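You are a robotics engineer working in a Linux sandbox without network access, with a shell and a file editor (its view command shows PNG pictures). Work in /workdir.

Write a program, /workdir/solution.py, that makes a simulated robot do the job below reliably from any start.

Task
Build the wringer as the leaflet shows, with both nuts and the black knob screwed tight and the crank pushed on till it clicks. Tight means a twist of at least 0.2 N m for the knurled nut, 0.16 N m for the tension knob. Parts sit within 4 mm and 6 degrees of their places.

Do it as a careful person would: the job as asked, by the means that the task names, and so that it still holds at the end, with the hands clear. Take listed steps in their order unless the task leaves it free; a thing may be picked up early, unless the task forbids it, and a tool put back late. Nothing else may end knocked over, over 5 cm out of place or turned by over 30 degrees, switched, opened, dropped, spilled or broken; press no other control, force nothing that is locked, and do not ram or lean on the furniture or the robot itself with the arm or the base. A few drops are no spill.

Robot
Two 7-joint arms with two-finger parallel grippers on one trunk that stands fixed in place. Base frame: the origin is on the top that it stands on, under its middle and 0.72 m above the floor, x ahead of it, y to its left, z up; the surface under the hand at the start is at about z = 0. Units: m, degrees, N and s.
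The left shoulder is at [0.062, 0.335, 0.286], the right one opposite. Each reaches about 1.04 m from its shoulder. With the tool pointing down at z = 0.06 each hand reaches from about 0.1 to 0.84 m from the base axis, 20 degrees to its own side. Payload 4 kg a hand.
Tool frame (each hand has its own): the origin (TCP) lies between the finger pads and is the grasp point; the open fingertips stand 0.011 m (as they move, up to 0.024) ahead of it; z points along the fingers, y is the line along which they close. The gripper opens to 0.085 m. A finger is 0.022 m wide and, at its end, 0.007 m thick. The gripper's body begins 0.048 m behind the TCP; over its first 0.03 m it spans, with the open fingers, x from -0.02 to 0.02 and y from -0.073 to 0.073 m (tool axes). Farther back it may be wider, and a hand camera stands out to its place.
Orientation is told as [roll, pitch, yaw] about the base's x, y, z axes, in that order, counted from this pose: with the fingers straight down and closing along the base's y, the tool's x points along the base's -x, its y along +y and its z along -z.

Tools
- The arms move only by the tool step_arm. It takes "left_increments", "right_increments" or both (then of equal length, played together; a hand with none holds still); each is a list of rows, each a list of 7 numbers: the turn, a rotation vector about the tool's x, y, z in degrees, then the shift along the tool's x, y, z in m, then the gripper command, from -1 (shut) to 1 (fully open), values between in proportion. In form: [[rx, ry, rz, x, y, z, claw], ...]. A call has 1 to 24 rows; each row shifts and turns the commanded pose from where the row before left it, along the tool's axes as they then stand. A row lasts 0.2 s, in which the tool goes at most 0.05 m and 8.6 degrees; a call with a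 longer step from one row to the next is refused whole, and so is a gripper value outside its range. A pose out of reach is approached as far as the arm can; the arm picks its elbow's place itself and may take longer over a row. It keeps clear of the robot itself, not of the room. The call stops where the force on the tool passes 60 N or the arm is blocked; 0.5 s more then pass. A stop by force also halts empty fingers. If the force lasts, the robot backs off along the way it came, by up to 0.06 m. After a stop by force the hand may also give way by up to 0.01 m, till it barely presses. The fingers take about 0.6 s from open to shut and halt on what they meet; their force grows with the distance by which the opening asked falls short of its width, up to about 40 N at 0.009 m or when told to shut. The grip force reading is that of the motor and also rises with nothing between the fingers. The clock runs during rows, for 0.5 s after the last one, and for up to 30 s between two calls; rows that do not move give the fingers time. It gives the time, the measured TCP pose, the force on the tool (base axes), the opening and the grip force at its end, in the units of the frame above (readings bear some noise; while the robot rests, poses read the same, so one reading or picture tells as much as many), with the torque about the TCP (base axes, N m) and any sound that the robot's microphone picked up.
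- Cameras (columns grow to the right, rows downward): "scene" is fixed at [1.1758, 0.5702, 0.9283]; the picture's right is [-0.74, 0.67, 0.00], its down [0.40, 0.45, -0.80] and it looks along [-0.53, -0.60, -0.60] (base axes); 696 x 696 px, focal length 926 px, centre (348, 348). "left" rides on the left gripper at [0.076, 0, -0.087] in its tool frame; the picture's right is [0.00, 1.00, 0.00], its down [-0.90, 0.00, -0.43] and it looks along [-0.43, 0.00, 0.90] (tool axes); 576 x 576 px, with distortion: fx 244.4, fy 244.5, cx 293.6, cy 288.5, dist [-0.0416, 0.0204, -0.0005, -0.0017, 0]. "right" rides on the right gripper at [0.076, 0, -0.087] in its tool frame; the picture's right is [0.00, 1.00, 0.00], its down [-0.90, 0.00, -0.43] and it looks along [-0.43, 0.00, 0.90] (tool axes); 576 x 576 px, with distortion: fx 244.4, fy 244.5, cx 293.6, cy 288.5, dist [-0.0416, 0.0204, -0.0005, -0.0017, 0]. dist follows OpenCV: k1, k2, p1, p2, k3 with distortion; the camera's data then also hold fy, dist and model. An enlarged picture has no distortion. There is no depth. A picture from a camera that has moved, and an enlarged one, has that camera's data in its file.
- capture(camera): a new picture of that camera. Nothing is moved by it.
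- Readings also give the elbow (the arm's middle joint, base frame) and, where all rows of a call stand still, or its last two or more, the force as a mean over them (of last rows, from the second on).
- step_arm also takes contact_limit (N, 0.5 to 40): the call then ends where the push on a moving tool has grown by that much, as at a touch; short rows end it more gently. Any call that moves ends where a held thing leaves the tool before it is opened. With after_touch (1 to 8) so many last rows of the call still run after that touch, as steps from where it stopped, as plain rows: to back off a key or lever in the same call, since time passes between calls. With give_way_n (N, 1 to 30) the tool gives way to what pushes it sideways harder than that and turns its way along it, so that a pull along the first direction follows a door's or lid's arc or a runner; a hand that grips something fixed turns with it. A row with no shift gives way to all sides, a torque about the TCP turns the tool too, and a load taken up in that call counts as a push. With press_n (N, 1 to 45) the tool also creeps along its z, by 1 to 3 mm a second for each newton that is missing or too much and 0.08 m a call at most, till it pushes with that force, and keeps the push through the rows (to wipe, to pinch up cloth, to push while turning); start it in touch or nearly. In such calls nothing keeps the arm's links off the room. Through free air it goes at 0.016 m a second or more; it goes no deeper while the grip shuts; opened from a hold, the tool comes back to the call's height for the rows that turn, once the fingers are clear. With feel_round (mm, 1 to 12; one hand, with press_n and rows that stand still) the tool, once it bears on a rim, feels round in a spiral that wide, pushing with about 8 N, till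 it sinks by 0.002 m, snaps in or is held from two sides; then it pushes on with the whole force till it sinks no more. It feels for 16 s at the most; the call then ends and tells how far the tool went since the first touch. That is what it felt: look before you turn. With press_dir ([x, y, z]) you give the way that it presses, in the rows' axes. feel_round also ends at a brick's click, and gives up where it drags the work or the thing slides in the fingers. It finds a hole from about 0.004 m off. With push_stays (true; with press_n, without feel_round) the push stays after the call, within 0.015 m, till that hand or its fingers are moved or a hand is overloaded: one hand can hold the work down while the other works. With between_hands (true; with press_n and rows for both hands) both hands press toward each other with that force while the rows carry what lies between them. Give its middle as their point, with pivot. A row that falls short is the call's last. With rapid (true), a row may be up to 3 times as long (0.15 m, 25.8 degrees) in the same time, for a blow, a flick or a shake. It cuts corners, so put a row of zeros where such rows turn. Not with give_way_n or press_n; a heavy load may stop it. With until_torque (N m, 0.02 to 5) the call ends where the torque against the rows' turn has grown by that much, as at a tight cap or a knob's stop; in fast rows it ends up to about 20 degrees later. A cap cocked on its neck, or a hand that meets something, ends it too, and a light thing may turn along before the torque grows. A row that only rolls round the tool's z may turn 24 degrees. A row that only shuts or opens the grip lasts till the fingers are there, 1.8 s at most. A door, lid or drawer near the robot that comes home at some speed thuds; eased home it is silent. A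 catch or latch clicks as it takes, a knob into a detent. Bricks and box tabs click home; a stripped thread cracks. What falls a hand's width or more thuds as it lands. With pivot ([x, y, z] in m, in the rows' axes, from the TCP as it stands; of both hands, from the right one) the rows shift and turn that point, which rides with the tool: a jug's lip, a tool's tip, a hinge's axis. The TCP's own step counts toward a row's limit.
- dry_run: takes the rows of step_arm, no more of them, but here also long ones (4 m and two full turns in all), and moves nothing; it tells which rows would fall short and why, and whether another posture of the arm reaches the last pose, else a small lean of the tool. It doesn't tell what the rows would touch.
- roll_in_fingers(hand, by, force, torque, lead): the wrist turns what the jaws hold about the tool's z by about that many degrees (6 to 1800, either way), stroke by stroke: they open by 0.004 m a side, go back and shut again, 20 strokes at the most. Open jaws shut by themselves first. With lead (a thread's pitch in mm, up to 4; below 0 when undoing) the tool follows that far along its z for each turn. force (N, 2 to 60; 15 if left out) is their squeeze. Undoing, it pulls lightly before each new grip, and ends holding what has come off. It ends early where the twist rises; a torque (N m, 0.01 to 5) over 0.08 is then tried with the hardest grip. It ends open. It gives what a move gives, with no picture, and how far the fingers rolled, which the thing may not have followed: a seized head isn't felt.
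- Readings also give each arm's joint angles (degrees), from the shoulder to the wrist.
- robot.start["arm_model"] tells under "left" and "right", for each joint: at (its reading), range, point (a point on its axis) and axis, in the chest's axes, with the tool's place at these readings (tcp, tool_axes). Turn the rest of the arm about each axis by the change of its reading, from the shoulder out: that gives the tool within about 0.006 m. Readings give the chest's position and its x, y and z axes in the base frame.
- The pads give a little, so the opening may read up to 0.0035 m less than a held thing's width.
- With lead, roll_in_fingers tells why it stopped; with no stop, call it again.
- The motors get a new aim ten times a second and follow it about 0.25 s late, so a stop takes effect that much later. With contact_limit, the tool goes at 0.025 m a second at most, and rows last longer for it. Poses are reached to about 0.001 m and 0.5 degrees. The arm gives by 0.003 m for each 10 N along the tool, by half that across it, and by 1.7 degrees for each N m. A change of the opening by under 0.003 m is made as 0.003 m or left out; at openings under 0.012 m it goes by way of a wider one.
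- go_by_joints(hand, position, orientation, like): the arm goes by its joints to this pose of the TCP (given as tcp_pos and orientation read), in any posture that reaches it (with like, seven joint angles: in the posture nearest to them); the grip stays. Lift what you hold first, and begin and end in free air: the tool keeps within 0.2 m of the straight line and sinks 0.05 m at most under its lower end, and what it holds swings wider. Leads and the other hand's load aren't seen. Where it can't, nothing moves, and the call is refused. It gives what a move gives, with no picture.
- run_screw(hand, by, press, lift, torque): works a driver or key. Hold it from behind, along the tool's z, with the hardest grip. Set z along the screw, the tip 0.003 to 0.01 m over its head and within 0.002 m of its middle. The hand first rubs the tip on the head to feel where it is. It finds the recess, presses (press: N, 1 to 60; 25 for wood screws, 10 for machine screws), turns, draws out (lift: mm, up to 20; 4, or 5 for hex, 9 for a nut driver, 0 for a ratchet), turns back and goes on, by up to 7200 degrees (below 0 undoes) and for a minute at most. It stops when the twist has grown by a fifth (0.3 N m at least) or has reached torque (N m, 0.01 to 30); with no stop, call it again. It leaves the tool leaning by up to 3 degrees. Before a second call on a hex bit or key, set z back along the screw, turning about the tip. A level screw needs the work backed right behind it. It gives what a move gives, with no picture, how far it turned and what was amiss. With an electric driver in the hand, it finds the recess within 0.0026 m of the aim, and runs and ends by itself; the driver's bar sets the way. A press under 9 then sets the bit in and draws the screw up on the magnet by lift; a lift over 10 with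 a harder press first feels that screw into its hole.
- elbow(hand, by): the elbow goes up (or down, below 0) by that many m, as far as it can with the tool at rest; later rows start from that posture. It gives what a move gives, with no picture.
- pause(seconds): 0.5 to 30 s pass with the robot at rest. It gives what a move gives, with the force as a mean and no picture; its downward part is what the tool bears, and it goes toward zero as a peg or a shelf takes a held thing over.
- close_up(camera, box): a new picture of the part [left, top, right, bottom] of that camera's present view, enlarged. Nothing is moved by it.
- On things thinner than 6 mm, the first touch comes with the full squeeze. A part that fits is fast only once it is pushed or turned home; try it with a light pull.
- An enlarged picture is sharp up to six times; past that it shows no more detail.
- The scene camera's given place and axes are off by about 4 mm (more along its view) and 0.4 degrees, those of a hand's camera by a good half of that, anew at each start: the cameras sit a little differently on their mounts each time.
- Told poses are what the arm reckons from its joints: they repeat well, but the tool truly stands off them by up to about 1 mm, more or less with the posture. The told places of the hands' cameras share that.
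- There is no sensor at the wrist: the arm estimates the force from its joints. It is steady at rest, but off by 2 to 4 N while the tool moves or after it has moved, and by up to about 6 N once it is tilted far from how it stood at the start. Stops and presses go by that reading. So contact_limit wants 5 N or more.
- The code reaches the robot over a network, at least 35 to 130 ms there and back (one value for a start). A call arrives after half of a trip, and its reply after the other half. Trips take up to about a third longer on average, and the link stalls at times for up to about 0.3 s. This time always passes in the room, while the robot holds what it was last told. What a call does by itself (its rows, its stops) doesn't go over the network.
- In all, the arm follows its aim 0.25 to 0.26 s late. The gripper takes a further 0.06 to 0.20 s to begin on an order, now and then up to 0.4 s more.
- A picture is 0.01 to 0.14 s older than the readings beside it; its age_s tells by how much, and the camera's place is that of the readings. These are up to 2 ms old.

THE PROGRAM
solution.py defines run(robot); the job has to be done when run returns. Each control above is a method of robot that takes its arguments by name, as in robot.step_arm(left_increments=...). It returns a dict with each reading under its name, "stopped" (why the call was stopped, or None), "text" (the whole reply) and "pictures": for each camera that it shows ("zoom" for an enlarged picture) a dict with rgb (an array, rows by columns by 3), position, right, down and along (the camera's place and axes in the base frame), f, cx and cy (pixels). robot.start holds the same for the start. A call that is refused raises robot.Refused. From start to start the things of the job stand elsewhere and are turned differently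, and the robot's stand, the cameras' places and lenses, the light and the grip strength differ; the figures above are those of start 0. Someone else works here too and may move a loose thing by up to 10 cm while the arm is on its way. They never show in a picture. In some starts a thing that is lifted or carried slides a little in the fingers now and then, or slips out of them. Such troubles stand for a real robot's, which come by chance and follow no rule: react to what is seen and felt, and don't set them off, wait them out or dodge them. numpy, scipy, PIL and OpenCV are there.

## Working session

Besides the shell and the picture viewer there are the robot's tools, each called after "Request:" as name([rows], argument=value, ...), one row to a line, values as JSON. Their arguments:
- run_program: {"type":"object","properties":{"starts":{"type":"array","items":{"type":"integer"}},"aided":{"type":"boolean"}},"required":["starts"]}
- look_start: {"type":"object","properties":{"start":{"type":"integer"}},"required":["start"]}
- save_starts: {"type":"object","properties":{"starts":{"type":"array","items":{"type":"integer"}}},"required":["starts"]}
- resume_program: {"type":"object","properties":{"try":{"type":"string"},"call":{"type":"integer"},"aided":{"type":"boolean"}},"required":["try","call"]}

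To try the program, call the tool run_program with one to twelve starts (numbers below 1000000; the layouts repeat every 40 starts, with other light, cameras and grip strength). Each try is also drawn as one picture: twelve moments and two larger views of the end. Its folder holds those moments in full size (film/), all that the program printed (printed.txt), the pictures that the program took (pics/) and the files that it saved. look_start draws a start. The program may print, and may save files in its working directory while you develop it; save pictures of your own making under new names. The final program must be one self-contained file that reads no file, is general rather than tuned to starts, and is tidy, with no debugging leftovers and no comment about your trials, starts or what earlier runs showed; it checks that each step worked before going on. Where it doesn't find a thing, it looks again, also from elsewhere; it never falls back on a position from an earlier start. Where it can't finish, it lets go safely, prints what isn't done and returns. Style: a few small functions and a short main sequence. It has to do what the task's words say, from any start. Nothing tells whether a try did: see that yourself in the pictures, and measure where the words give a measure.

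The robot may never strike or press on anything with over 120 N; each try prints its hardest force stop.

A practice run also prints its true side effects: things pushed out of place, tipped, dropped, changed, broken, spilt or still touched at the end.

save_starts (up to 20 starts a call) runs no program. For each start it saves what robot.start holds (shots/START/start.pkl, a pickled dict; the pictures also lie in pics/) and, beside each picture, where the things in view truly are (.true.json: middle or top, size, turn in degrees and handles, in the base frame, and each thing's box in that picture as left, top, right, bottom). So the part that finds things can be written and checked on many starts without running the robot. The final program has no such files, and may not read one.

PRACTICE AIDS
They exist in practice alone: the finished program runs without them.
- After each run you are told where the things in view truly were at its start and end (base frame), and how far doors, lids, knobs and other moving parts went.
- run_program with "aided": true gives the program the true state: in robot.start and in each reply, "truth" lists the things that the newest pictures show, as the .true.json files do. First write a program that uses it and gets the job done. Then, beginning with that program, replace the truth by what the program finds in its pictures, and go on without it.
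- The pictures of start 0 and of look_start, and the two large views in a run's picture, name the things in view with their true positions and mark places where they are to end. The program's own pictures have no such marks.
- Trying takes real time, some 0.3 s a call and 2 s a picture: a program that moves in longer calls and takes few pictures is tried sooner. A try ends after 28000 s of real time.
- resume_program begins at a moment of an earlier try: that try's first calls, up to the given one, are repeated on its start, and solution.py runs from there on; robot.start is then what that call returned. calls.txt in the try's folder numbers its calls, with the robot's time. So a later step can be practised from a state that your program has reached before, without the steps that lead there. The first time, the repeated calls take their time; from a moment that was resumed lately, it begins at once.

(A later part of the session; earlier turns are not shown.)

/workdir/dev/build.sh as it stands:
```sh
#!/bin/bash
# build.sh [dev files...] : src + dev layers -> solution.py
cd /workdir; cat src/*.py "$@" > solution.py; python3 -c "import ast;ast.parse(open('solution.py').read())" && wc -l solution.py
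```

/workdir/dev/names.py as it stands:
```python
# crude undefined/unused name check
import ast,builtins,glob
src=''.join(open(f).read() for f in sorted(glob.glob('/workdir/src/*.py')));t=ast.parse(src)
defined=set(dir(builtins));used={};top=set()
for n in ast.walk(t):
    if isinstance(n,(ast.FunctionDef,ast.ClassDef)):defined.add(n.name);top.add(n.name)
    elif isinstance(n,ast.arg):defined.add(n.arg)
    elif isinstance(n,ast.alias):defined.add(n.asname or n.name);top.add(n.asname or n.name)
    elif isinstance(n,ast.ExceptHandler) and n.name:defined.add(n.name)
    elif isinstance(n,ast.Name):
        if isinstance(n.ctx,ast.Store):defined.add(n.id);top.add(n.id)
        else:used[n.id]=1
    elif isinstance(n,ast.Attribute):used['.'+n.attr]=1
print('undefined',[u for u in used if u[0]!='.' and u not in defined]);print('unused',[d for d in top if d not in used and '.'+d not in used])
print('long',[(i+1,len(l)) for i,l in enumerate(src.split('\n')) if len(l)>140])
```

Request:
run_program(starts=[38005,43022,44032,45035,46037,47039], aided=true)

```text
start 38005: the program ran to its end; ended at 2241 s after 1228 calls; force stops 0; side effects: none; picture: runs/033_start38005/film.png
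truly, at the start (base frame, m): drip pan middle [0.435, 0.105, 0.021], turned 180.0 degrees; drive roller middle [0.541, -0.271, 0.03], turned 180.0 degrees; pressure roller middle [0.614, -0.28, 0.03], turned 180.0 degrees; bearing fork middle [0.62, -0.007, 0.039], turned -57.0 degrees; pressure block middle [0.408, -0.025, 0.032], turned -107.0 degrees; rubber buffer middle [0.477, -0.017, 0.017], turned -43.0 degrees; bearing fork middle [0.44, -0.103, 0.039], turned -83.0 degrees; pressure block middle [0.53, -0.015, 0.032], turned 90.0 degrees; rubber buffer middle [0.622, -0.084, 0.017], turned 64.0 degrees; pressure bar middle [0.485, -0.495, 0.021], turned 180.0 degrees; bridge plate middle [0.485, -0.665, 0.024], turned 180.0 degrees; feed board middle [0.485, -0.573, 0.021], turned 180.0 degrees; knurled nut middle [0.461, 0.044, 0.017], turned -52.0 degrees; knurled nut middle [0.66, 0.061, 0.008], turned -18.0 degrees; tension knob middle [0.621, 0.146, 0.027], turned 165.0 degrees; crank middle [0.361, 0.006, 0.049], turned -180.0 degrees
truly, at the end (base frame, m): drip pan middle [0.4, -0.28, 0.037], turned 90.0 degrees; drive roller middle [0.4, -0.273, 0.094], turned 180.0 degrees; pressure roller middle [0.401, -0.28, 0.135], turned 180.0 degrees; bearing fork middle [0.4, -0.406, 0.109], turned -90.0 degrees; pressure block middle [0.4, -0.156, 0.164], turned -90.0 degrees; rubber buffer middle [0.4, -0.406, 0.171], turned -89.0 degrees; bearing fork middle [0.4, -0.156, 0.109], turned -90.0 degrees; pressure block middle [0.399, -0.406, 0.164], turned 90.0 degrees; rubber buffer middle [0.399, -0.156, 0.171], turned 42.0 degrees; pressure bar middle [0.399, -0.281, 0.183], turned 90.0 degrees; bridge plate middle [0.4, -0.28, 0.206], turned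 90.0 degrees; feed board middle [0.461, -0.28, 0.105], turned -90.0 degrees; knurled nut middle [0.423, -0.405, 0.22], turned -144.0 degrees; knurled nut middle [0.377, -0.155, 0.22], turned -6.0 degrees; tension knob middle [0.4, -0.28, 0.212], turned 166.0 degrees; crank middle [0.401, -0.1, 0.065], turned -1.0 degrees
solution.py:1733: UserWarning: Gimbal lock detected. Setting third angle to zero since it is not possible to uniquely determine all angles.
  P(f'  {name} ({time.process_time()-t:.1f}s)',show(r,*a));return r
Trying again: dev drop pressure roller.
Trying again: dev aside.
Trying again: dev aside.
Trying again: dev aside.
Trying again: dev drop bridge.
Trying again: dev aside.
Trying again: dev aside.
Trying again: dev aside.

start 43022: the program ran to its end; ended at 2221 s after 1215 calls; force stops 0; side effects: none; picture: runs/033_start43022/film.png
truly, at the start (base frame, m): drip pan middle [0.344, 0.039, 0.021], turned 152.0 degrees; drive roller middle [0.491, -0.371, 0.03], turned 180.0 degrees; pressure roller middle [0.564, -0.38, 0.03], turned 180.0 degrees; bearing fork middle [0.338, -0.18, 0.039], turned 178.0 degrees; pressure block middle [0.485, -0.16, 0.032], turned -90.0 degrees; rubber buffer middle [0.56, -0.175, 0.017], turned 90.0 degrees; bearing fork middle [0.514, -0.113, 0.039], turned 89.0 degrees; pressure block middle [0.458, -0.11, 0.032], turned 94.0 degrees; rubber buffer middle [0.56, -0.12, 0.017], turned 90.0 degrees; pressure bar middle [0.435, -0.595, 0.021], turned 180.0 degrees; bridge plate middle [0.435, -0.765, 0.024], turned 180.0 degrees; feed board middle [0.435, -0.673, 0.021], turned 180.0 degrees; knurled nut middle [0.606, 0.048, 0.009], turned 26.0 degrees; knurled nut middle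 [0.572, -0.069, 0.017], turned -140.0 degrees; tension knob middle [0.484, 0.01, 0.027], turned -139.0 degrees; crank middle [0.311, -0.094, 0.049], turned -180.0 degrees
truly, at the end (base frame, m): drip pan middle [0.35, -0.381, 0.037], turned 90.0 degrees; drive roller middle [0.35, -0.373, 0.094], turned 180.0 degrees; pressure roller middle [0.351, -0.382, 0.135], turned -180.0 degrees; bearing fork middle [0.35, -0.256, 0.109], turned 90.0 degrees; pressure block middle [0.349, -0.506, 0.164], turned -90.0 degrees; rubber buffer middle [0.349, -0.506, 0.171], turned 74.0 degrees; bearing fork middle [0.35, -0.506, 0.109], turned 90.0 degrees; pressure block middle [0.349, -0.256, 0.164], turned 90.0 degrees; rubber buffer middle [0.349, -0.256, 0.171], turned 70.0 degrees; pressure bar middle [0.348, -0.381, 0.183], turned 90.0 degrees; bridge plate middle [0.349, -0.382, 0.206], turned 90.0 degrees; feed board middle [0.411, -0.381, 0.105], turned 90.0 degrees; knurled nut middle [0.327, -0.256, 0.22], turned 1.0 degrees; knurled nut middle [0.373, -0.506, 0.22], turned 143.0 degrees; tension knob middle [0.349, -0.382, 0.212], turned 136.0 degrees; crank middle [0.351, -0.2, 0.065], turned -1.0 degrees
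solution.py:1733: UserWarning: Gimbal lock detected. Setting third angle to zero since it is not possible to uniquely determine all angles.
  P(f'  {name} ({time.process_time()-t:.1f}s)',show(r,*a));return r
Trying again: dev aside.
Trying again: dev drop drive roller.
Trying again: dev aside.
Trying again: dev drop pressure roller.
Trying again: dev drop bar.
Trying again: dev aside.
Trying again: dev drop bridge.
Trying again: dev aside.
Trying again: dev drop feed board.

start 44032: the program ran to its end; ended at 2142 s after 1164 calls; force stops 0; side effects: none; picture: runs/033_start44032/film.png
truly, at the start (base frame, m): drip pan middle [0.374, 0.098, 0.021], turned 155.0 degrees; drive roller middle [0.491, -0.321, 0.03], turned 180.0 degrees; pressure roller middle [0.564, -0.33, 0.03], turned 180.0 degrees; bearing fork middle [0.38, -0.102, 0.039], turned 121.0 degrees; pressure block middle [0.537, -0.137, 0.032], turned 3.0 degrees; rubber buffer middle [0.336, -0.157, 0.017], turned 84.0 degrees; bearing fork middle [0.4, -0.055, 0.039], turned 90.0 degrees; pressure block middle [0.41, -0.147, 0.032], turned 87.0 degrees; rubber buffer middle [0.539, -0.047, 0.017], turned -142.0 degrees; pressure bar middle [0.435, -0.545, 0.021], turned 180.0 degrees; bridge plate middle [0.435, -0.715, 0.024], turned 180.0 degrees; feed board middle [0.435, -0.623, 0.021], turned 180.0 degrees; knurled nut middle [0.511, 0.042, 0.017], turned -7.0 degrees; knurled nut middle [0.59, 0.072, 0.017], turned 119.0 degrees; tension knob middle [0.486, -0.035, 0.027], turned -32.0 degrees; crank middle [0.311, -0.044, 0.049], turned -180.0 degrees
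truly, at the end (base frame, m): drip pan middle [0.35, -0.33, 0.037], turned 90.0 degrees; drive roller middle [0.35, -0.323, 0.094], turned 180.0 degrees; pressure roller middle [0.351, -0.331, 0.135], turned 180.0 degrees; bearing fork middle [0.35, -0.456, 0.109], turned 90.0 degrees; pressure block middle [0.35, -0.456, 0.164], turned -90.0 degrees; rubber buffer middle [0.349, -0.206, 0.171], turned 0.0 degrees; bearing fork middle [0.351, -0.206, 0.109], turned 90.0 degrees; pressure block middle [0.35, -0.206, 0.164], turned 90.0 degrees; rubber buffer middle [0.35, -0.456, 0.171], turned -131.0 degrees; pressure bar middle [0.349, -0.332, 0.183], turned 90.0 degrees; bridge plate middle [0.35, -0.33, 0.206], turned 90.0 degrees; feed board middle [0.411, -0.331, 0.105], turned 90.0 degrees; knurled nut middle [0.327, -0.205, 0.22], turned -51.0 degrees; knurled nut middle [0.373, -0.455, 0.22], turned 44.0 degrees; tension knob middle [0.35, -0.33, 0.212], turned 32.0 degrees; crank middle [0.351, -0.15, 0.065], turned -3.0 degrees
Trying again: dev aside.
Trying again: the drip pan slipped out.
Trying again: dev drop drive roller.
Trying again: dev drop pressure roller.
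Trying again: dev aside.
Trying again: dev aside.
Trying again: dev aside.

start 45035: the program ran to its end; ended at 2110 s after 1186 calls; force stops 0; side effects: none; picture: runs/033_start45035/film.png
truly, at the start (base frame, m): drip pan middle [0.388, 0.21, 0.02], turned 147.0 degrees; drive roller middle [0.541, -0.221, 0.03], turned 180.0 degrees; pressure roller middle [0.614, -0.23, 0.03], turned 180.0 degrees; bearing fork middle [0.411, -0.011, 0.039], turned -23.0 degrees; pressure block middle [0.549, -0.025, 0.032], turned 36.0 degrees; rubber buffer middle [0.638, -0.019, 0.017], turned -147.0 degrees; bearing fork middle [0.45, 0.045, 0.039], turned 90.0 degrees; pressure block middle [0.53, 0.035, 0.032], turned 90.0 degrees; rubber buffer middle [0.596, 0.044, 0.017], turned -44.0 degrees; pressure bar middle [0.485, -0.445, 0.021], turned 180.0 degrees; bridge plate middle [0.485, -0.615, 0.024], turned 180.0 degrees; feed board middle [0.485, -0.523, 0.021], turned 180.0 degrees; knurled nut middle [0.62, 0.1, 0.017], turned 127.0 degrees; knurled nut middle [0.66, 0.179, 0.013], turned -87.0 degrees; tension knob middle [0.553, 0.095, 0.036], turned 90.0 degrees; crank middle [0.361, 0.056, 0.049], turned -180.0 degrees
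truly, at the end (base frame, m): drip pan middle [0.4, -0.23, 0.037], turned -90.0 degrees; drive roller middle [0.4, -0.223, 0.094], turned 180.0 degrees; pressure roller middle [0.399, -0.232, 0.135], turned 0.0 degrees; bearing fork middle [0.399, -0.356, 0.109], turned -90.0 degrees; pressure block middle [0.4, -0.106, 0.164], turned 90.0 degrees; rubber buffer middle [0.401, -0.106, 0.171], turned 169.0 degrees; bearing fork middle [0.4, -0.106, 0.109], turned 90.0 degrees; pressure block middle [0.4, -0.356, 0.164], turned 90.0 degrees; rubber buffer middle [0.401, -0.356, 0.171], turned -51.0 degrees; pressure bar middle [0.4, -0.232, 0.183], turned 90.0 degrees; bridge plate middle [0.4, -0.229, 0.206], turned 90.0 degrees; feed board middle [0.461, -0.231, 0.105], turned 90.0 degrees; knurled nut middle [0.423, -0.355, 0.22], turned 63.0 degrees; knurled nut middle [0.377, -0.105, 0.22], turned -156.0 degrees; tension knob middle [0.4, -0.229, 0.212], turned -11.0 degrees; crank middle [0.401, -0.05, 0.065], turned -174.0 degrees
Trying again: dev drop drip pan.
Trying again: dev drop drive roller.
Trying again: dev aside.
Trying again: dev aside.
Trying again: dev aside.
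Trying again: dev aside.
Trying again: dev aside.
Trying again: dev aside.

start 46037: the program ran to its end; ended at 2323 s after 1329 calls; force stops 0; side effects: none; picture: runs/033_start46037/film.png
truly, at the start (base frame, m): drip pan middle [0.335, 0.105, 0.021], turned 180.0 degrees; drive roller middle [0.441, -0.271, 0.03], turned 180.0 degrees; pressure roller middle [0.514, -0.28, 0.03], turned 180.0 degrees; bearing fork middle [0.516, -0.093, 0.039], turned 99.0 degrees; pressure block middle [0.426, -0.052, 0.032], turned 91.0 degrees; rubber buffer middle [0.556, -0.052, 0.012], turned -150.0 degrees; bearing fork middle [0.306, -0.018, 0.039], turned 31.0 degrees; pressure block middle [0.43, -0.015, 0.032], turned 90.0 degrees; rubber buffer middle [0.51, -0.037, 0.017], turned -66.0 degrees; pressure bar middle [0.385, -0.495, 0.021], turned 180.0 degrees; bridge plate middle [0.385, -0.665, 0.024], turned 180.0 degrees; feed board middle [0.385, -0.573, 0.021], turned 180.0 degrees; knurled nut middle [0.47, 0.106, 0.017], turned -135.0 degrees; knurled nut middle [0.542, 0.103, 0.017], turned -81.0 degrees; tension knob middle [0.364, 0.01, 0.026], turned -157.0 degrees; crank middle [0.261, 0.006, 0.049], turned -180.0 degrees
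truly, at the end (base frame, m): drip pan middle [0.301, -0.279, 0.037], turned -90.0 degrees; drive roller middle [0.3, -0.273, 0.094], turned 180.0 degrees; pressure roller middle [0.299, -0.282, 0.135], turned 180.0 degrees; bearing fork middle [0.299, -0.406, 0.109], turned 90.0 degrees; pressure block middle [0.3, -0.406, 0.164], turned 90.0 degrees; rubber buffer middle [0.3, -0.156, 0.171], turned -117.0 degrees; bearing fork middle [0.3, -0.156, 0.109], turned 90.0 degrees; pressure block middle [0.3, -0.156, 0.164], turned 90.0 degrees; rubber buffer middle [0.301, -0.406, 0.171], turned -107.0 degrees; bridge plate middle [0.301, -0.28, 0.206], turned 90.0 degrees; feed board middle [0.361, -0.28, 0.105], turned -90.0 degrees; knurled nut middle [0.277, -0.155, 0.22], turned -150.0 degrees; knurled nut middle [0.323, -0.405, 0.22], turned -163.0 degrees; tension knob middle [0.301, -0.28, 0.212], turned 165.0 degrees; crank middle [0.3, -0.1, 0.065], turned -2.0 degrees; yellow t-shirt middle [0.339, 0.371, 0.031], its own corners (two of the hem, then the upper outer ends) [[0.367, 0.405, 0.002], [0.356, 0.347, 0.001], [0.371, 0.285, 0.001], [0.302, 0.419, 0.001]], the middle of its top edge [0.323, 0.315, 0.022], 20% lying open
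Trying again: dev drop drip pan.
Trying again: dev aside.
Trying again: dev drop drive roller.
Trying again: dev aside.
Trying again: dev aside.
Trying again: the fingers did not close on the part.
Trying again: the buffer is no longer where it was.
Trying again: dev drop bar.
Trying again: dev aside.
Trying again: dev drop bridge.
Trying again: dev drop feed board.
Trying again: dev aside.
Trying again: dev aside.

start 47039: the program ran to its end; ended at 2240 s after 1242 calls; force stops 0; side effects: none; picture: runs/033_start47039/film.png
truly, at the start (base frame, m): drip pan middle [0.346, 0.166, 0.019], turned -153.0 degrees; drive roller middle [0.541, -0.271, 0.03], turned 180.0 degrees; pressure roller middle [0.614, -0.28, 0.03], turned 180.0 degrees; bearing fork middle [0.422, -0.003, 0.039], turned 42.0 degrees; pressure block middle [0.458, -0.098, 0.032], turned 129.0 degrees; rubber buffer middle [0.53, -0.032, 0.017], turned 129.0 degrees; bearing fork middle [0.365, -0.072, 0.039], turned 124.0 degrees; pressure block middle [0.591, -0.028, 0.032], turned 108.0 degrees; rubber buffer middle [0.657, -0.053, 0.012], turned -68.0 degrees; pressure bar middle [0.485, -0.495, 0.021], turned 180.0 degrees; bridge plate middle [0.485, -0.665, 0.024], turned 180.0 degrees; feed board middle [0.485, -0.573, 0.021], turned 180.0 degrees; knurled nut middle [0.593, 0.051, 0.017], turned 138.0 degrees; knurled nut middle [0.645, 0.157, 0.012], turned -31.0 degrees; tension knob middle [0.505, 0.111, 0.027], turned -38.0 degrees; crank middle [0.361, 0.006, 0.049], turned -180.0 degrees
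truly, at the end (base frame, m): drip pan middle [0.4, -0.28, 0.037], turned 90.0 degrees; drive roller middle [0.4, -0.273, 0.094], turned 180.0 degrees; pressure roller middle [0.399, -0.281, 0.135], turned 180.0 degrees; bearing fork middle [0.4, -0.156, 0.109], turned -90.0 degrees; pressure block middle [0.4, -0.156, 0.164], turned 90.0 degrees; rubber buffer middle [0.4, -0.406, 0.171], turned 105.0 degrees; bearing fork middle [0.399, -0.406, 0.109], turned 90.0 degrees; pressure block middle [0.4, -0.406, 0.164], turned 90.0 degrees; rubber buffer middle [0.4, -0.156, 0.171], turned -86.0 degrees; pressure bar middle [0.4, -0.282, 0.183], turned 90.0 degrees; bridge plate middle [0.4, -0.28, 0.206], turned 90.0 degrees; feed board middle [0.461, -0.281, 0.105], turned -90.0 degrees; knurled nut middle [0.423, -0.406, 0.22], turned 82.0 degrees; knurled nut middle [0.377, -0.156, 0.22], turned -89.0 degrees; tension knob middle [0.4, -0.28, 0.212], turned 47.0 degrees; crank middle [0.401, -0.1, 0.065], turned -2.0 degrees
Trying again: dev aside.
Trying again: dev drop drip pan.
Trying again: dev aside.
Trying again: dev aside.
Trying again: dev aside.
Trying again: dev drop pressure roller.
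Trying again: dev aside.
Trying again: the fingers did not close on the part.
Trying again: the buffer is no longer where it was.
Trying again: dev aside.
Trying again: dev drop bridge.
```

```bash
cd /workdir && cp -r src src_bak7; grep -c 'DEV WOUND' runs/033_*/log.txt | tr '\n' ' '; for r in 033_start46037 033_start47039 031_start37003; do echo "-- $r"; n=$(grep -n -m1 'did not close' runs/$r/log.txt | cut -d: -f1); sed -n "$((n-14)),$((n+22))p" runs/$r/log.txt | grep -v 'track_frame' | sed -E "s/ j\[[^]]*\]//; s/\{'right_increments': //; s/'contact_limit'/cl/; s/step_ r //" | cut -c1-175; done
```

```text
runs/033_start38005/log.txt:9 runs/033_start43022/log.txt:5 runs/033_start44032/log.txt:4 runs/033_start45035/log.txt:6 runs/033_start46037/log.txt:4 runs/033_start47039/log.txt:6 -- 033_start46037
  choose (0.9s) buffer cost 1.4 seats True w 22 open 39 lean 6/10 part [374.1  83.2  11.4] [-0.2 15.7 59.9] goal [  0. 125. 163.] [0. 0. 0.]
   [490] 818.8 [17] p[433.3  66.1 143.7] o[0.1, -5.7, -120.4] F[0.6, 0.6, -0.1] w54.5   
   look #77 inspect f=1451 calls 491..
   [492] 821.0 [7] p[378.9  92.9 109.2] o[0.1, -5.7, -119.9] F[0.5, 0.8, 0.2] w54.5   
   look #78 inspect f=1461 calls 493..
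    shaken 0.91->0.91/44
  inspect (0.5s) [373.5  83.2  25.3] [ 180.    -0.  -112.1] err[0.5 0.2 0.3] tilt 180.0/0
  choose (0.2s) buffer cost 0.3 seats True w 22 open 39 lean 0/0 part [373.5  83.2  25.3] [ 180.    -0.  -112.1] goal [  0. 125. 163.] [0. 0. 0.]
   [494] 824.1 [8] p[373.5  83.4 107.8] o[-0.2, 0.1, -132.0] F[0.3, 0.2, -0.7] w39.2   
   [495] 827.0 6, cl: 8} p[373.6  83.   49.3] o[-0.2, 0.0, -132.0] F[0.5, 0.4, 1.2] w39.2   
   [496] 828.4 4, cl: 8} p[373.4  83.5  37.7] o[0.2, -0.3, -132.0] F[1.6, 0.9, 0.1] w39.2   
   [497] 829.6 [1] p[373.3  83.4  37.7] o[0.2, -0.3, -132.5] F[0.8, 1.0, 0.0] w17.2   
   [498] 830.8 [1] p[373.3  83.4  37.7] o[0.2, -0.3, -132.5] F[0.7, 1.2, 0.2] w37.2   
   [499] 831.8 [2] p[373.6  83.1  78. ] o[0.2, -0.3, -132.5] F[1.7, 0.3, -0.2] w37.2   
  take MISHAP: the fingers did not close on the part
  choose (0.2s) buffer cost 0.3 seats True w 22 open 39 lean 0/0 part [373.5  83.2  25.3] [ 180.    -0.  -112.1] goal [  0. 125. 163.] [0. 0. 0.]
   [500] 834.6 [8] p[417.6  43.2 142.7] o[0.1, 0.2, -131.9] F[1.2, 1.7, 0.0] w54.5   
   look #79 inspect f=1451 calls 501..
   [502] 836.7 [7] p[373.3  83.3 107.5] o[0.1, 0.2, -131.9] F[1.8, 0.7, 0.7] w54.5   
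   look #80 inspect f=1348 calls 503..
    shaken 0.00->0.00/36
  find (0.0s) buffer none
  inspect MISHAP: the buffer is no longer where it was
   [504] 842.6 [12] p[350.1  49.8 326.6] o[-5.6, -3.0, 179.3] F[0.9, -0.2, 0.1] w85.3   
   look #81 look_for f=700 calls 505..
   [509] 845.6 [8] p[263.6 114.5 308.8] o[5.6, 13.0, -178.6] F[2.8, 1.8, -0.2] w85.3   
   look #82 look_for f=830 calls 510..
  find (1.2s) buffer 0.91/40 [414.   27.   24.8] [180.   -0.   11.5] err[-0.   0.  -0.2] tilt 180.0/0
  look_for (1.8s) 
  choose (0.2s) buffer cost 0.3 seats True w 22 open 39 lean 0/0 part [414.   27.   24.8] [180.   -0.   11.5] goal [  0. 125. 163.] [0. 0. 0.]
   [514] 850.9 [12] p[445.2 -26.5 142.5] o[0.1, -0.2, -148.7] F[-0.1, 1.7, 1.2] w54.5   
   look #83 inspect f=1451 calls 515..
   [516] 853.0 [7] p[413.7  27.5 106.9] o[0.1, -0.2, -148.7] F[0.0, 0.0, 0.6] w54.5   
   look #84 inspect f=1348 calls 517..
    shaken 0.88->0.88/42
  inspect (0.6s) [414.4  27.   25.5] [-180.    -0.  -156.2] err[ 0.4 -0.   0.5] tilt 180.0/0
  choose (0.2s) buffer cost 0.3 seats True w 22 open 39 lean 0/0 part [414.4  27.   25.5] [-180.    -0.  -156.2] goal [  0. 125. 163.] [0. 0. 0.]
-- 033_start47039
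  choose (0.3s) buffer cost 0.2 seats True w 22 open 39 lean 0/0 part [529.1 -33.6  10.1] [  0.   -0.  158.6] goal [   0. -125.  163.] [0. 0. 0.]
   [513] 836.0 [13] p[557.6 -86.6 143.7] o[0.3, -0.1, -151.4] F[0.2, -0.9, 1.4] w54.1   
   look #78 inspect f=1420 calls 514..
   [515] 838.5 [9] p[529.4 -34.1 107.9] o[-0.1, 0.0, -151.4] F[0.7, 1.3, 2.1] w54.1   
   look #79 inspect f=1240 calls 516..
    shaken 0.92->0.92/44
  inspect (0.6s) [529.3 -33.   25.7] [180.   0. -15.] err[-0.7 -1.   0.7] tilt 180.0/0
  choose (0.2s) buffer cost 0.2 seats True w 22 open 39 lean 0/0 part [529.3 -33.   25.7] [180.   0. -15.] goal [   0. -125.  163.] [0. 0. 0.]
   [517] 840.4 [1] p[529.1 -32.7 107.9] o[-0.1, 0.0, -144.9] F[0.0, 0.8, 1.7] w38.7   
   [518] 843.3 6, cl: 8} p[529.6 -32.9  49.8] o[-0.1, 0.1, -144.9] F[0.7, 0.6, 1.0] w38.7   
   [519] 844.7 4, cl: 8} p[528.9 -33.7  37.5] o[0.2, -0.4, -144.9] F[0.0, 0.9, 0.3] w38.7   
   [520] 845.8 [1] p[528.9 -33.7  37.4] o[0.2, -0.4, -144.9] F[0.0, 0.9, 0.3] w16.9   
   [521] 846.8 [1] p[528.9 -33.7  37.4] o[0.2, -0.4, -144.9] F[0.0, 0.9, 0.3] w36.9   
   [522] 847.8 [2] p[528.6 -33.2  78.2] o[0.2, -0.3, -144.9] F[0.0, 0.9, 0.7] w36.9   
  take MISHAP: the fingers did not close on the part
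  choose (0.4s) buffer cost 0.2 seats True w 22 open 39 lean 0/0 part [529.3 -33.   25.7] [180.   0. -15.] goal [   0. -125.  163.] [0. 0. 0.]
   [523] 850.6 [9] p[563.4 -82.5 142.7] o[0.0, 0.2, -145.0] F[0.3, -0.1, 3.2] w54.1   
   look #80 inspect f=1421 calls 524..
   [525] 853.0 [9] p[529.8 -32.9 107.5] o[0.0, 0.0, -145.1] F[1.0, -0.5, 1.5] w54.1   
   look #81 inspect f=1240 calls 526..
    shaken 0.02->0.02/41
  find (0.5s) buffer none
  inspect MISHAP: the buffer is no longer where it was
   [527] 858.8 [13] p[491.3 -79.5 324.2] o[-8.1, -0.2, 179.3] F[1.0, -0.6, 1.8] w84.8   
   look #82 look_for f=722 calls 528..
   [532] 861.5 [8] p[432.9  10.8 311.8] o[8.4, 10.5, -178.5] F[0.8, 0.4, 0.8] w84.8   
   look #83 look_for f=797 calls 533..
  find (1.2s) buffer 0.90/40 [ 528.7 -129.9   12. ] [  0.   -0.  -18.5] err[-1.3 -0.9  3. ] tilt 0.0/0
  look_for (1.8s) 
  choose (0.4s) buffer cost 0.2 seats True w 22 open 39 lean 0/0 part [ 528.7 -129.9   12. ] [  0.   -0.  -18.5] goal [   0. -125.  163.] [0. 0. 0.]
   [537] 867.1 [13] p[ 550.7 -185.6  144.3] o[0.0, -0.3, -158.6] F[1.0, 0.0, 0.0] w54.1   
   look #84 inspect f=1435 calls 538..
   [539] 870.6 [14] p[ 527.9 -130.1  110.7] o[-0.1, -0.1, -158.5] F[1.2, 0.8, 2.0] w54.1   
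   look #85 inspect f=1240 calls 540..
    shaken 0.93->0.93/44
  inspect (0.6s) [ 529.4 -129.9   26.4] [180.   -0.  173.5] err[-0.6 -0.9  1.4] tilt 180.0/0
  choose (0.2s) buffer cost 0.2 seats True w 22 open 39 lean 0/0 part [ 529.4 -129.9   26.4] [180.   -0.  173.5] goal [   0. -125.  163.] [0. 0. 0.]
-- 031_start37003
   look #17  f=563 calls 104..
  choose (0.1s) drip pan cost 0.7 seats True w 58 open 75 lean 0/7 part [384.2  54.7   9.5] [ 0.  -0.2 90.4] goal [-0.   0.  28.5] [ 0.  7. -0.]
   [108] 195.0 [16] p[385.5  -5.7 142.3] o[-0.3, 0.1, -179.8] F[0.2, 0.0, -0.9] w85.2   
   look #18 inspect f=948 calls 109..
   [113] 197.9 [7] p[383.8  54.5 106. ] o[-0.3, 0.1, -179.8] F[0.9, -1.0, -0.3] w85.2   
   look #19 inspect f=784 calls 114..
    shaken 0.93->0.93/48
  inspect (1.2s) [384.1  55.    8.8] [-0.   0.  90.5] err[-0.9 -0.  -0.2] tilt 0.0/0
  choose (0.1s) drip pan cost 0.7 seats True w 58 open 75 lean 0/7 part [384.1  55.    8.8] [-0.   0.  90.5] goal [-0.   0.  28.5] [ 0.  7. -0.]
   [118] 200.8 [1] p[384.7  55.1 104.9] o[0.1, -0.3, -179.3] F[0.1, 0.7, -0.3] w75.1   
   [119] 203.7 6, cl: 8} p[384.3  54.7  47.5] o[-0.2, 0.0, -179.2] F[0.6, -0.3, 0.2] w75.1   
   [120] 205.1 4, cl: 8} p[383.9  55.8  47.2] o[0.1, 0.0, -179.7] F[-0.7, 1.8, 1.6] w75.1 STOP stopped in row 4 (right hand): the force on the tool changed by as much as was a
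   [121] 206.4 [3] p[383.8  55.2  87.1] o[0.0, 0.1, -179.7] F[-0.1, 0.4, -1.6] w75.1   
  take MISHAP: the fingers did not close on the part
  choose (0.1s) drip pan cost 0.7 seats True w 58 open 75 lean 0/7 part [384.1  55.    8.8] [-0.   0.  90.5] goal [-0.   0.  28.5] [ 0.  7. -0.]
   [122] 208.7 [7] p[384.1  -5.1 139.7] o[0.0, 0.1, -179.7] F[1.0, 1.9, -0.5] w85.2   
   look #20 inspect f=935 calls 123..
   [127] 211.7 [7] p[383.9  55.4 105.5] o[0.2, -0.2, -179.3] F[1.0, -0.1, -0.7] w85.2   
   look #21 inspect f=784 calls 128..
    shaken 0.20->0.91/43
  inspect (5.6s) [413.3  45.1   9.1] [-0.   0.  90.4] err[-0.7  0.1  0.1] tilt 0.0/0
  choose (0.1s) drip pan cost 0.7 seats True w 58 open 75 lean 0/7 part [413.3  45.1   9.1] [-0.   0.  90.4] goal [-0.   0.  28.5] [ 0.  7. -0.]
   [132] 219.8 [7] p[414.1 -15.2 140.8] o[0.0, -0.1, -179.3] F[-0.3, 0.9, -0.7] w85.2   
   look #22 inspect f=935 calls 133..
   [137] 222.7 [7] p[413.3  45.  105.4] o[-0.1, 0.1, -179.8] F[0.4, 0.1, 0.0] w85.2   
   look #23 inspect f=785 calls 138..
    shaken 0.92->0.92/48
  inspect (1.3s) [412.8  45.    8.6] [-0.   0.  90.4] err[-1.2  0.  -0.4] tilt 0.0/0
  choose (0.1s) drip pan cost 0.7 seats True w 58 open 75 lean 0/7 part [412.8  45.    8.6] [-0.   0.  90.4] goal [-0.   0.  28.5] [ 0.  7. -0.]
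   [142] 225.7 [1] p[413.3  45.1 105.5] o[-0.1, 0.1, -179.8] F[0.5, 0.2, 0.0] w75.1   
   [143] 228.7 6, cl: 8} p[412.6  45.3  47.7] o[0.0, 0.0, -179.4] F[1.4, 0.7, -1.1] w75.1   
   [144] 230.1 4, cl: 8} p[412.5  45.   34.7] o[0.1, -0.1, -179.9] F[0.2, 0.5, 1.2] w75.1   
   [145] 231.9 [1] p[412.5  45.1  35. ] o[0.0, -0.1, -179.8] F[0.3, 0.7, 0.3] w58.1   
   [146] 233.2 [3] p[412.6  45.1  59.6] o[0.0, -0.1, -179.9] F[0.8, 1.3, -3.1] w58.1   
  take (0.0s) held-vs-plan [ 0.3 -0.  -0.2] [-0.   0.1 -0.2]
   [147] 238.7 [24] p[ 353.1 -330.   244.6] o[7.0, 0.1, 90.0] F[0.0, 0.5, -1.3] w58.1   
```

```bash
cd /workdir && dev/build.sh && python3 dev/names.py && awk 'length>132' solution.py; grep -n -i 'open(\|pickle\|truth\|debug\|start [0-9]\|TODO\|import ' solution.py; grep -n '#' solution.py; grep -n 'print' solution.py; head -12 solution.py; diff dev/solution_v024.py solution.py | grep -c '^[<>]'; cp solution.py dev/solution_v034.py; sed -n '/^def put_aside/,/^def seen_near/p;/^def withdraw/,$p;/^def note_parts/,/^def take_stock/p;/^def look_for/,/^# ---/p' solution.py
```

```text
1693 solution.py
undefined []
unused ['_', 'run', '__init__']
long []
1:import itertools
2:from contextlib import contextmanager, suppress
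3:from dataclasses import dataclass, field, replace
4:from functools import lru_cache
6:import cv2
7:import numpy as np
8:from scipy.sparse.csgraph import dijkstra
9:from scipy.spatial import ConvexHull, cKDTree
10:from scipy.spatial.transform import Rotation
1658:def assemble(left, right, bench, todo):
1660:    while todo:
1662:        step, seat = todo[0]
1669:        todo.pop(0)
1685:    todo = [(step, seat) for step in LEAFLET for seat in step.seats]
1689:        assemble(left, right, bench, todo)
1691:        print(f"Stopped: {mishap}. Not done: {', '.join(step.kind.name for step, _ in todo)}.")
12:# ---------------------------------------------------------------- geometry (mm and degrees throughout)
167:# ---------------------------------------------------------------- the kit (each shape stands as it does in the wringer)
243:# Colours are spans of log(red / green), log(blue / green) and log brightness, all against the kit board's.
318:# ---------------------------------------------------------------- the robot's own build
399:# ---------------------------------------------------------------- the leaflet's steps, and the grips that serve them
491:# ---------------------------------------------------------------- pictures, and shapes fitted to their edges
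494:SWELL = 0.2  # how far blur may push a whole outline in or out
636:# ---------------------------------------------------------------- finding parts
639:FLOORS = (0, 9)  # the heights of the table and of the kit board
787:# ---------------------------------------------------------------- moving a hand
1001:# ---------------------------------------------------------------- what stands where
1003:# The hands stay away from the leaflet behind the frame, and from the wall at the table's end.
1109:# ---------------------------------------------------------------- choosing a grip
1297:# ---------------------------------------------------------------- taking a part and bringing it to its place
1555:# ---------------------------------------------------------------- tightening, and the crank's click
1650:# ---------------------------------------------------------------- the job
810:        print(f"Trying again: {mishap}.")
1691:        print(f"Stopped: {mishap}. Not done: {', '.join(step.kind.name for step, _ in todo)}.")
import itertools
from contextlib import contextmanager, suppress
from dataclasses import dataclass, field, replace
from functools import lru_cache

import cv2
import numpy as np
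from scipy.sparse.csgraph import dijkstra
from scipy.spatial import ConvexHull, cKDTree
from scipy.spatial.transform import Rotation

# ---------------------------------------------------------------- geometry (mm and degrees throughout)
201
def note_parts(bench, kinds, views, spot, reach, least):
    for kind in kinds:
        found = bench.search(kind, views, spot, reach)
        if found and found.share > (SURE if bench.is_kept_out(apply(found.at, kind.shape.middle)) else least):
            bench.loose.append(Part(kind, found.at))


def take_stock(hand, bench):
def look_for(hand, bench, kind):
    """Search for a part, first where it was last, then all over the bench from ever other places."""
    zones = [apply(bench.board, zone) for zone in dict.fromkeys((kind.zone, MIDDLE, LEFT_END, RIGHT_END))]
    spots = [(zone, 410, 240) for zone in zones]
    spots += [(zone + (x, y, 0), 290, 170) for zone in zones for x in (90, -90) for y in (100, -100)]
    if kind in bench.last_seen:
        fallen = [(bench.last_seen[kind] * (1, 1, 0), 410, 200)]
        if bench.is_bridged():
            fallen.append((bench.frame[:3, 3] * (1, 1, 0) + BRIDGE_TOP * Z, 490, 140))
        spots = sorted(fallen, key=lambda spot: np.linalg.norm(spot[0] - bench.last_seen[kind])) + spots
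    for asides, (spot, height, reach) in itertools.product(((-70, 70), (-130, 10), (-10, 130)), spots):
        with one_try():
            views = two_views(hand, bench, spot, height, reach, asides)
            note_parts(bench, [kind] * bench.missing().count(kind), views, spot, reach + 20, LIKELY)
        if kind not in bench.missing():
            return
    raise DeadEnd(f"no {kind.name} is to be seen")

# ---------------------------------------------------------------- choosing a grip
def put_aside(hand, bench):
    """Lay the held part on a free spot, or a long one back where it lay; a little above it if the fingers are in the way."""
    load, grip = hand.load, Grip(inverse(hand.load.at), hand.load.width, 0)
    choices = [lying_places(bench, load, ups, hand) for ups in (load.kind.ups, [(hand.pose @ load.at)[2, :3], -load.at[2, :3]])]
    choices.insert(0 if load.kind.shape.radius > 90 else 2, [load.taken_from])
    for rise, places in itertools.product((0, 5, 10, 20), choices):
        rests = [shift(z=rise) @ at for at in places]
        _, index = way_to_leave(rests, grip, -Z, 0, MOST_LEAN, bench.obstacles(), hand)
        if index is not None:
            return set_down(hand, bench, inverse(bench.frame) @ rests[index])
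    raise Mishap(f"there is no room to lay the {load.kind.name} down")


def seen_near(hand, bench, kind, seats, slack, without=None):
def withdraw(hand, bench):
    """Lay down whatever is still held, and take the hand out of the way."""
    for _ in range(3):
        if hand.load and not hand.lost:
            with one_try():
                put_aside(hand, bench)
    with suppress(Mishap):
        hand.load = None
        hand.park(bench.bodies())


def run(robot):
    left, right, bench = Hand(robot, "left"), Hand(robot, "right"), Bench()
    todo = [(step, seat) for step in LEAFLET for seat in step.seats]
    try:
        make_room(left, right)
        take_stock(right, bench)
        assemble(left, right, bench, todo)
    except Mishap as mishap:
        print(f"Stopped: {mishap}. Not done: {', '.join(step.kind.name for step, _ in todo)}.")
    for hand in (left, right):
        withdraw(hand, bench)
```

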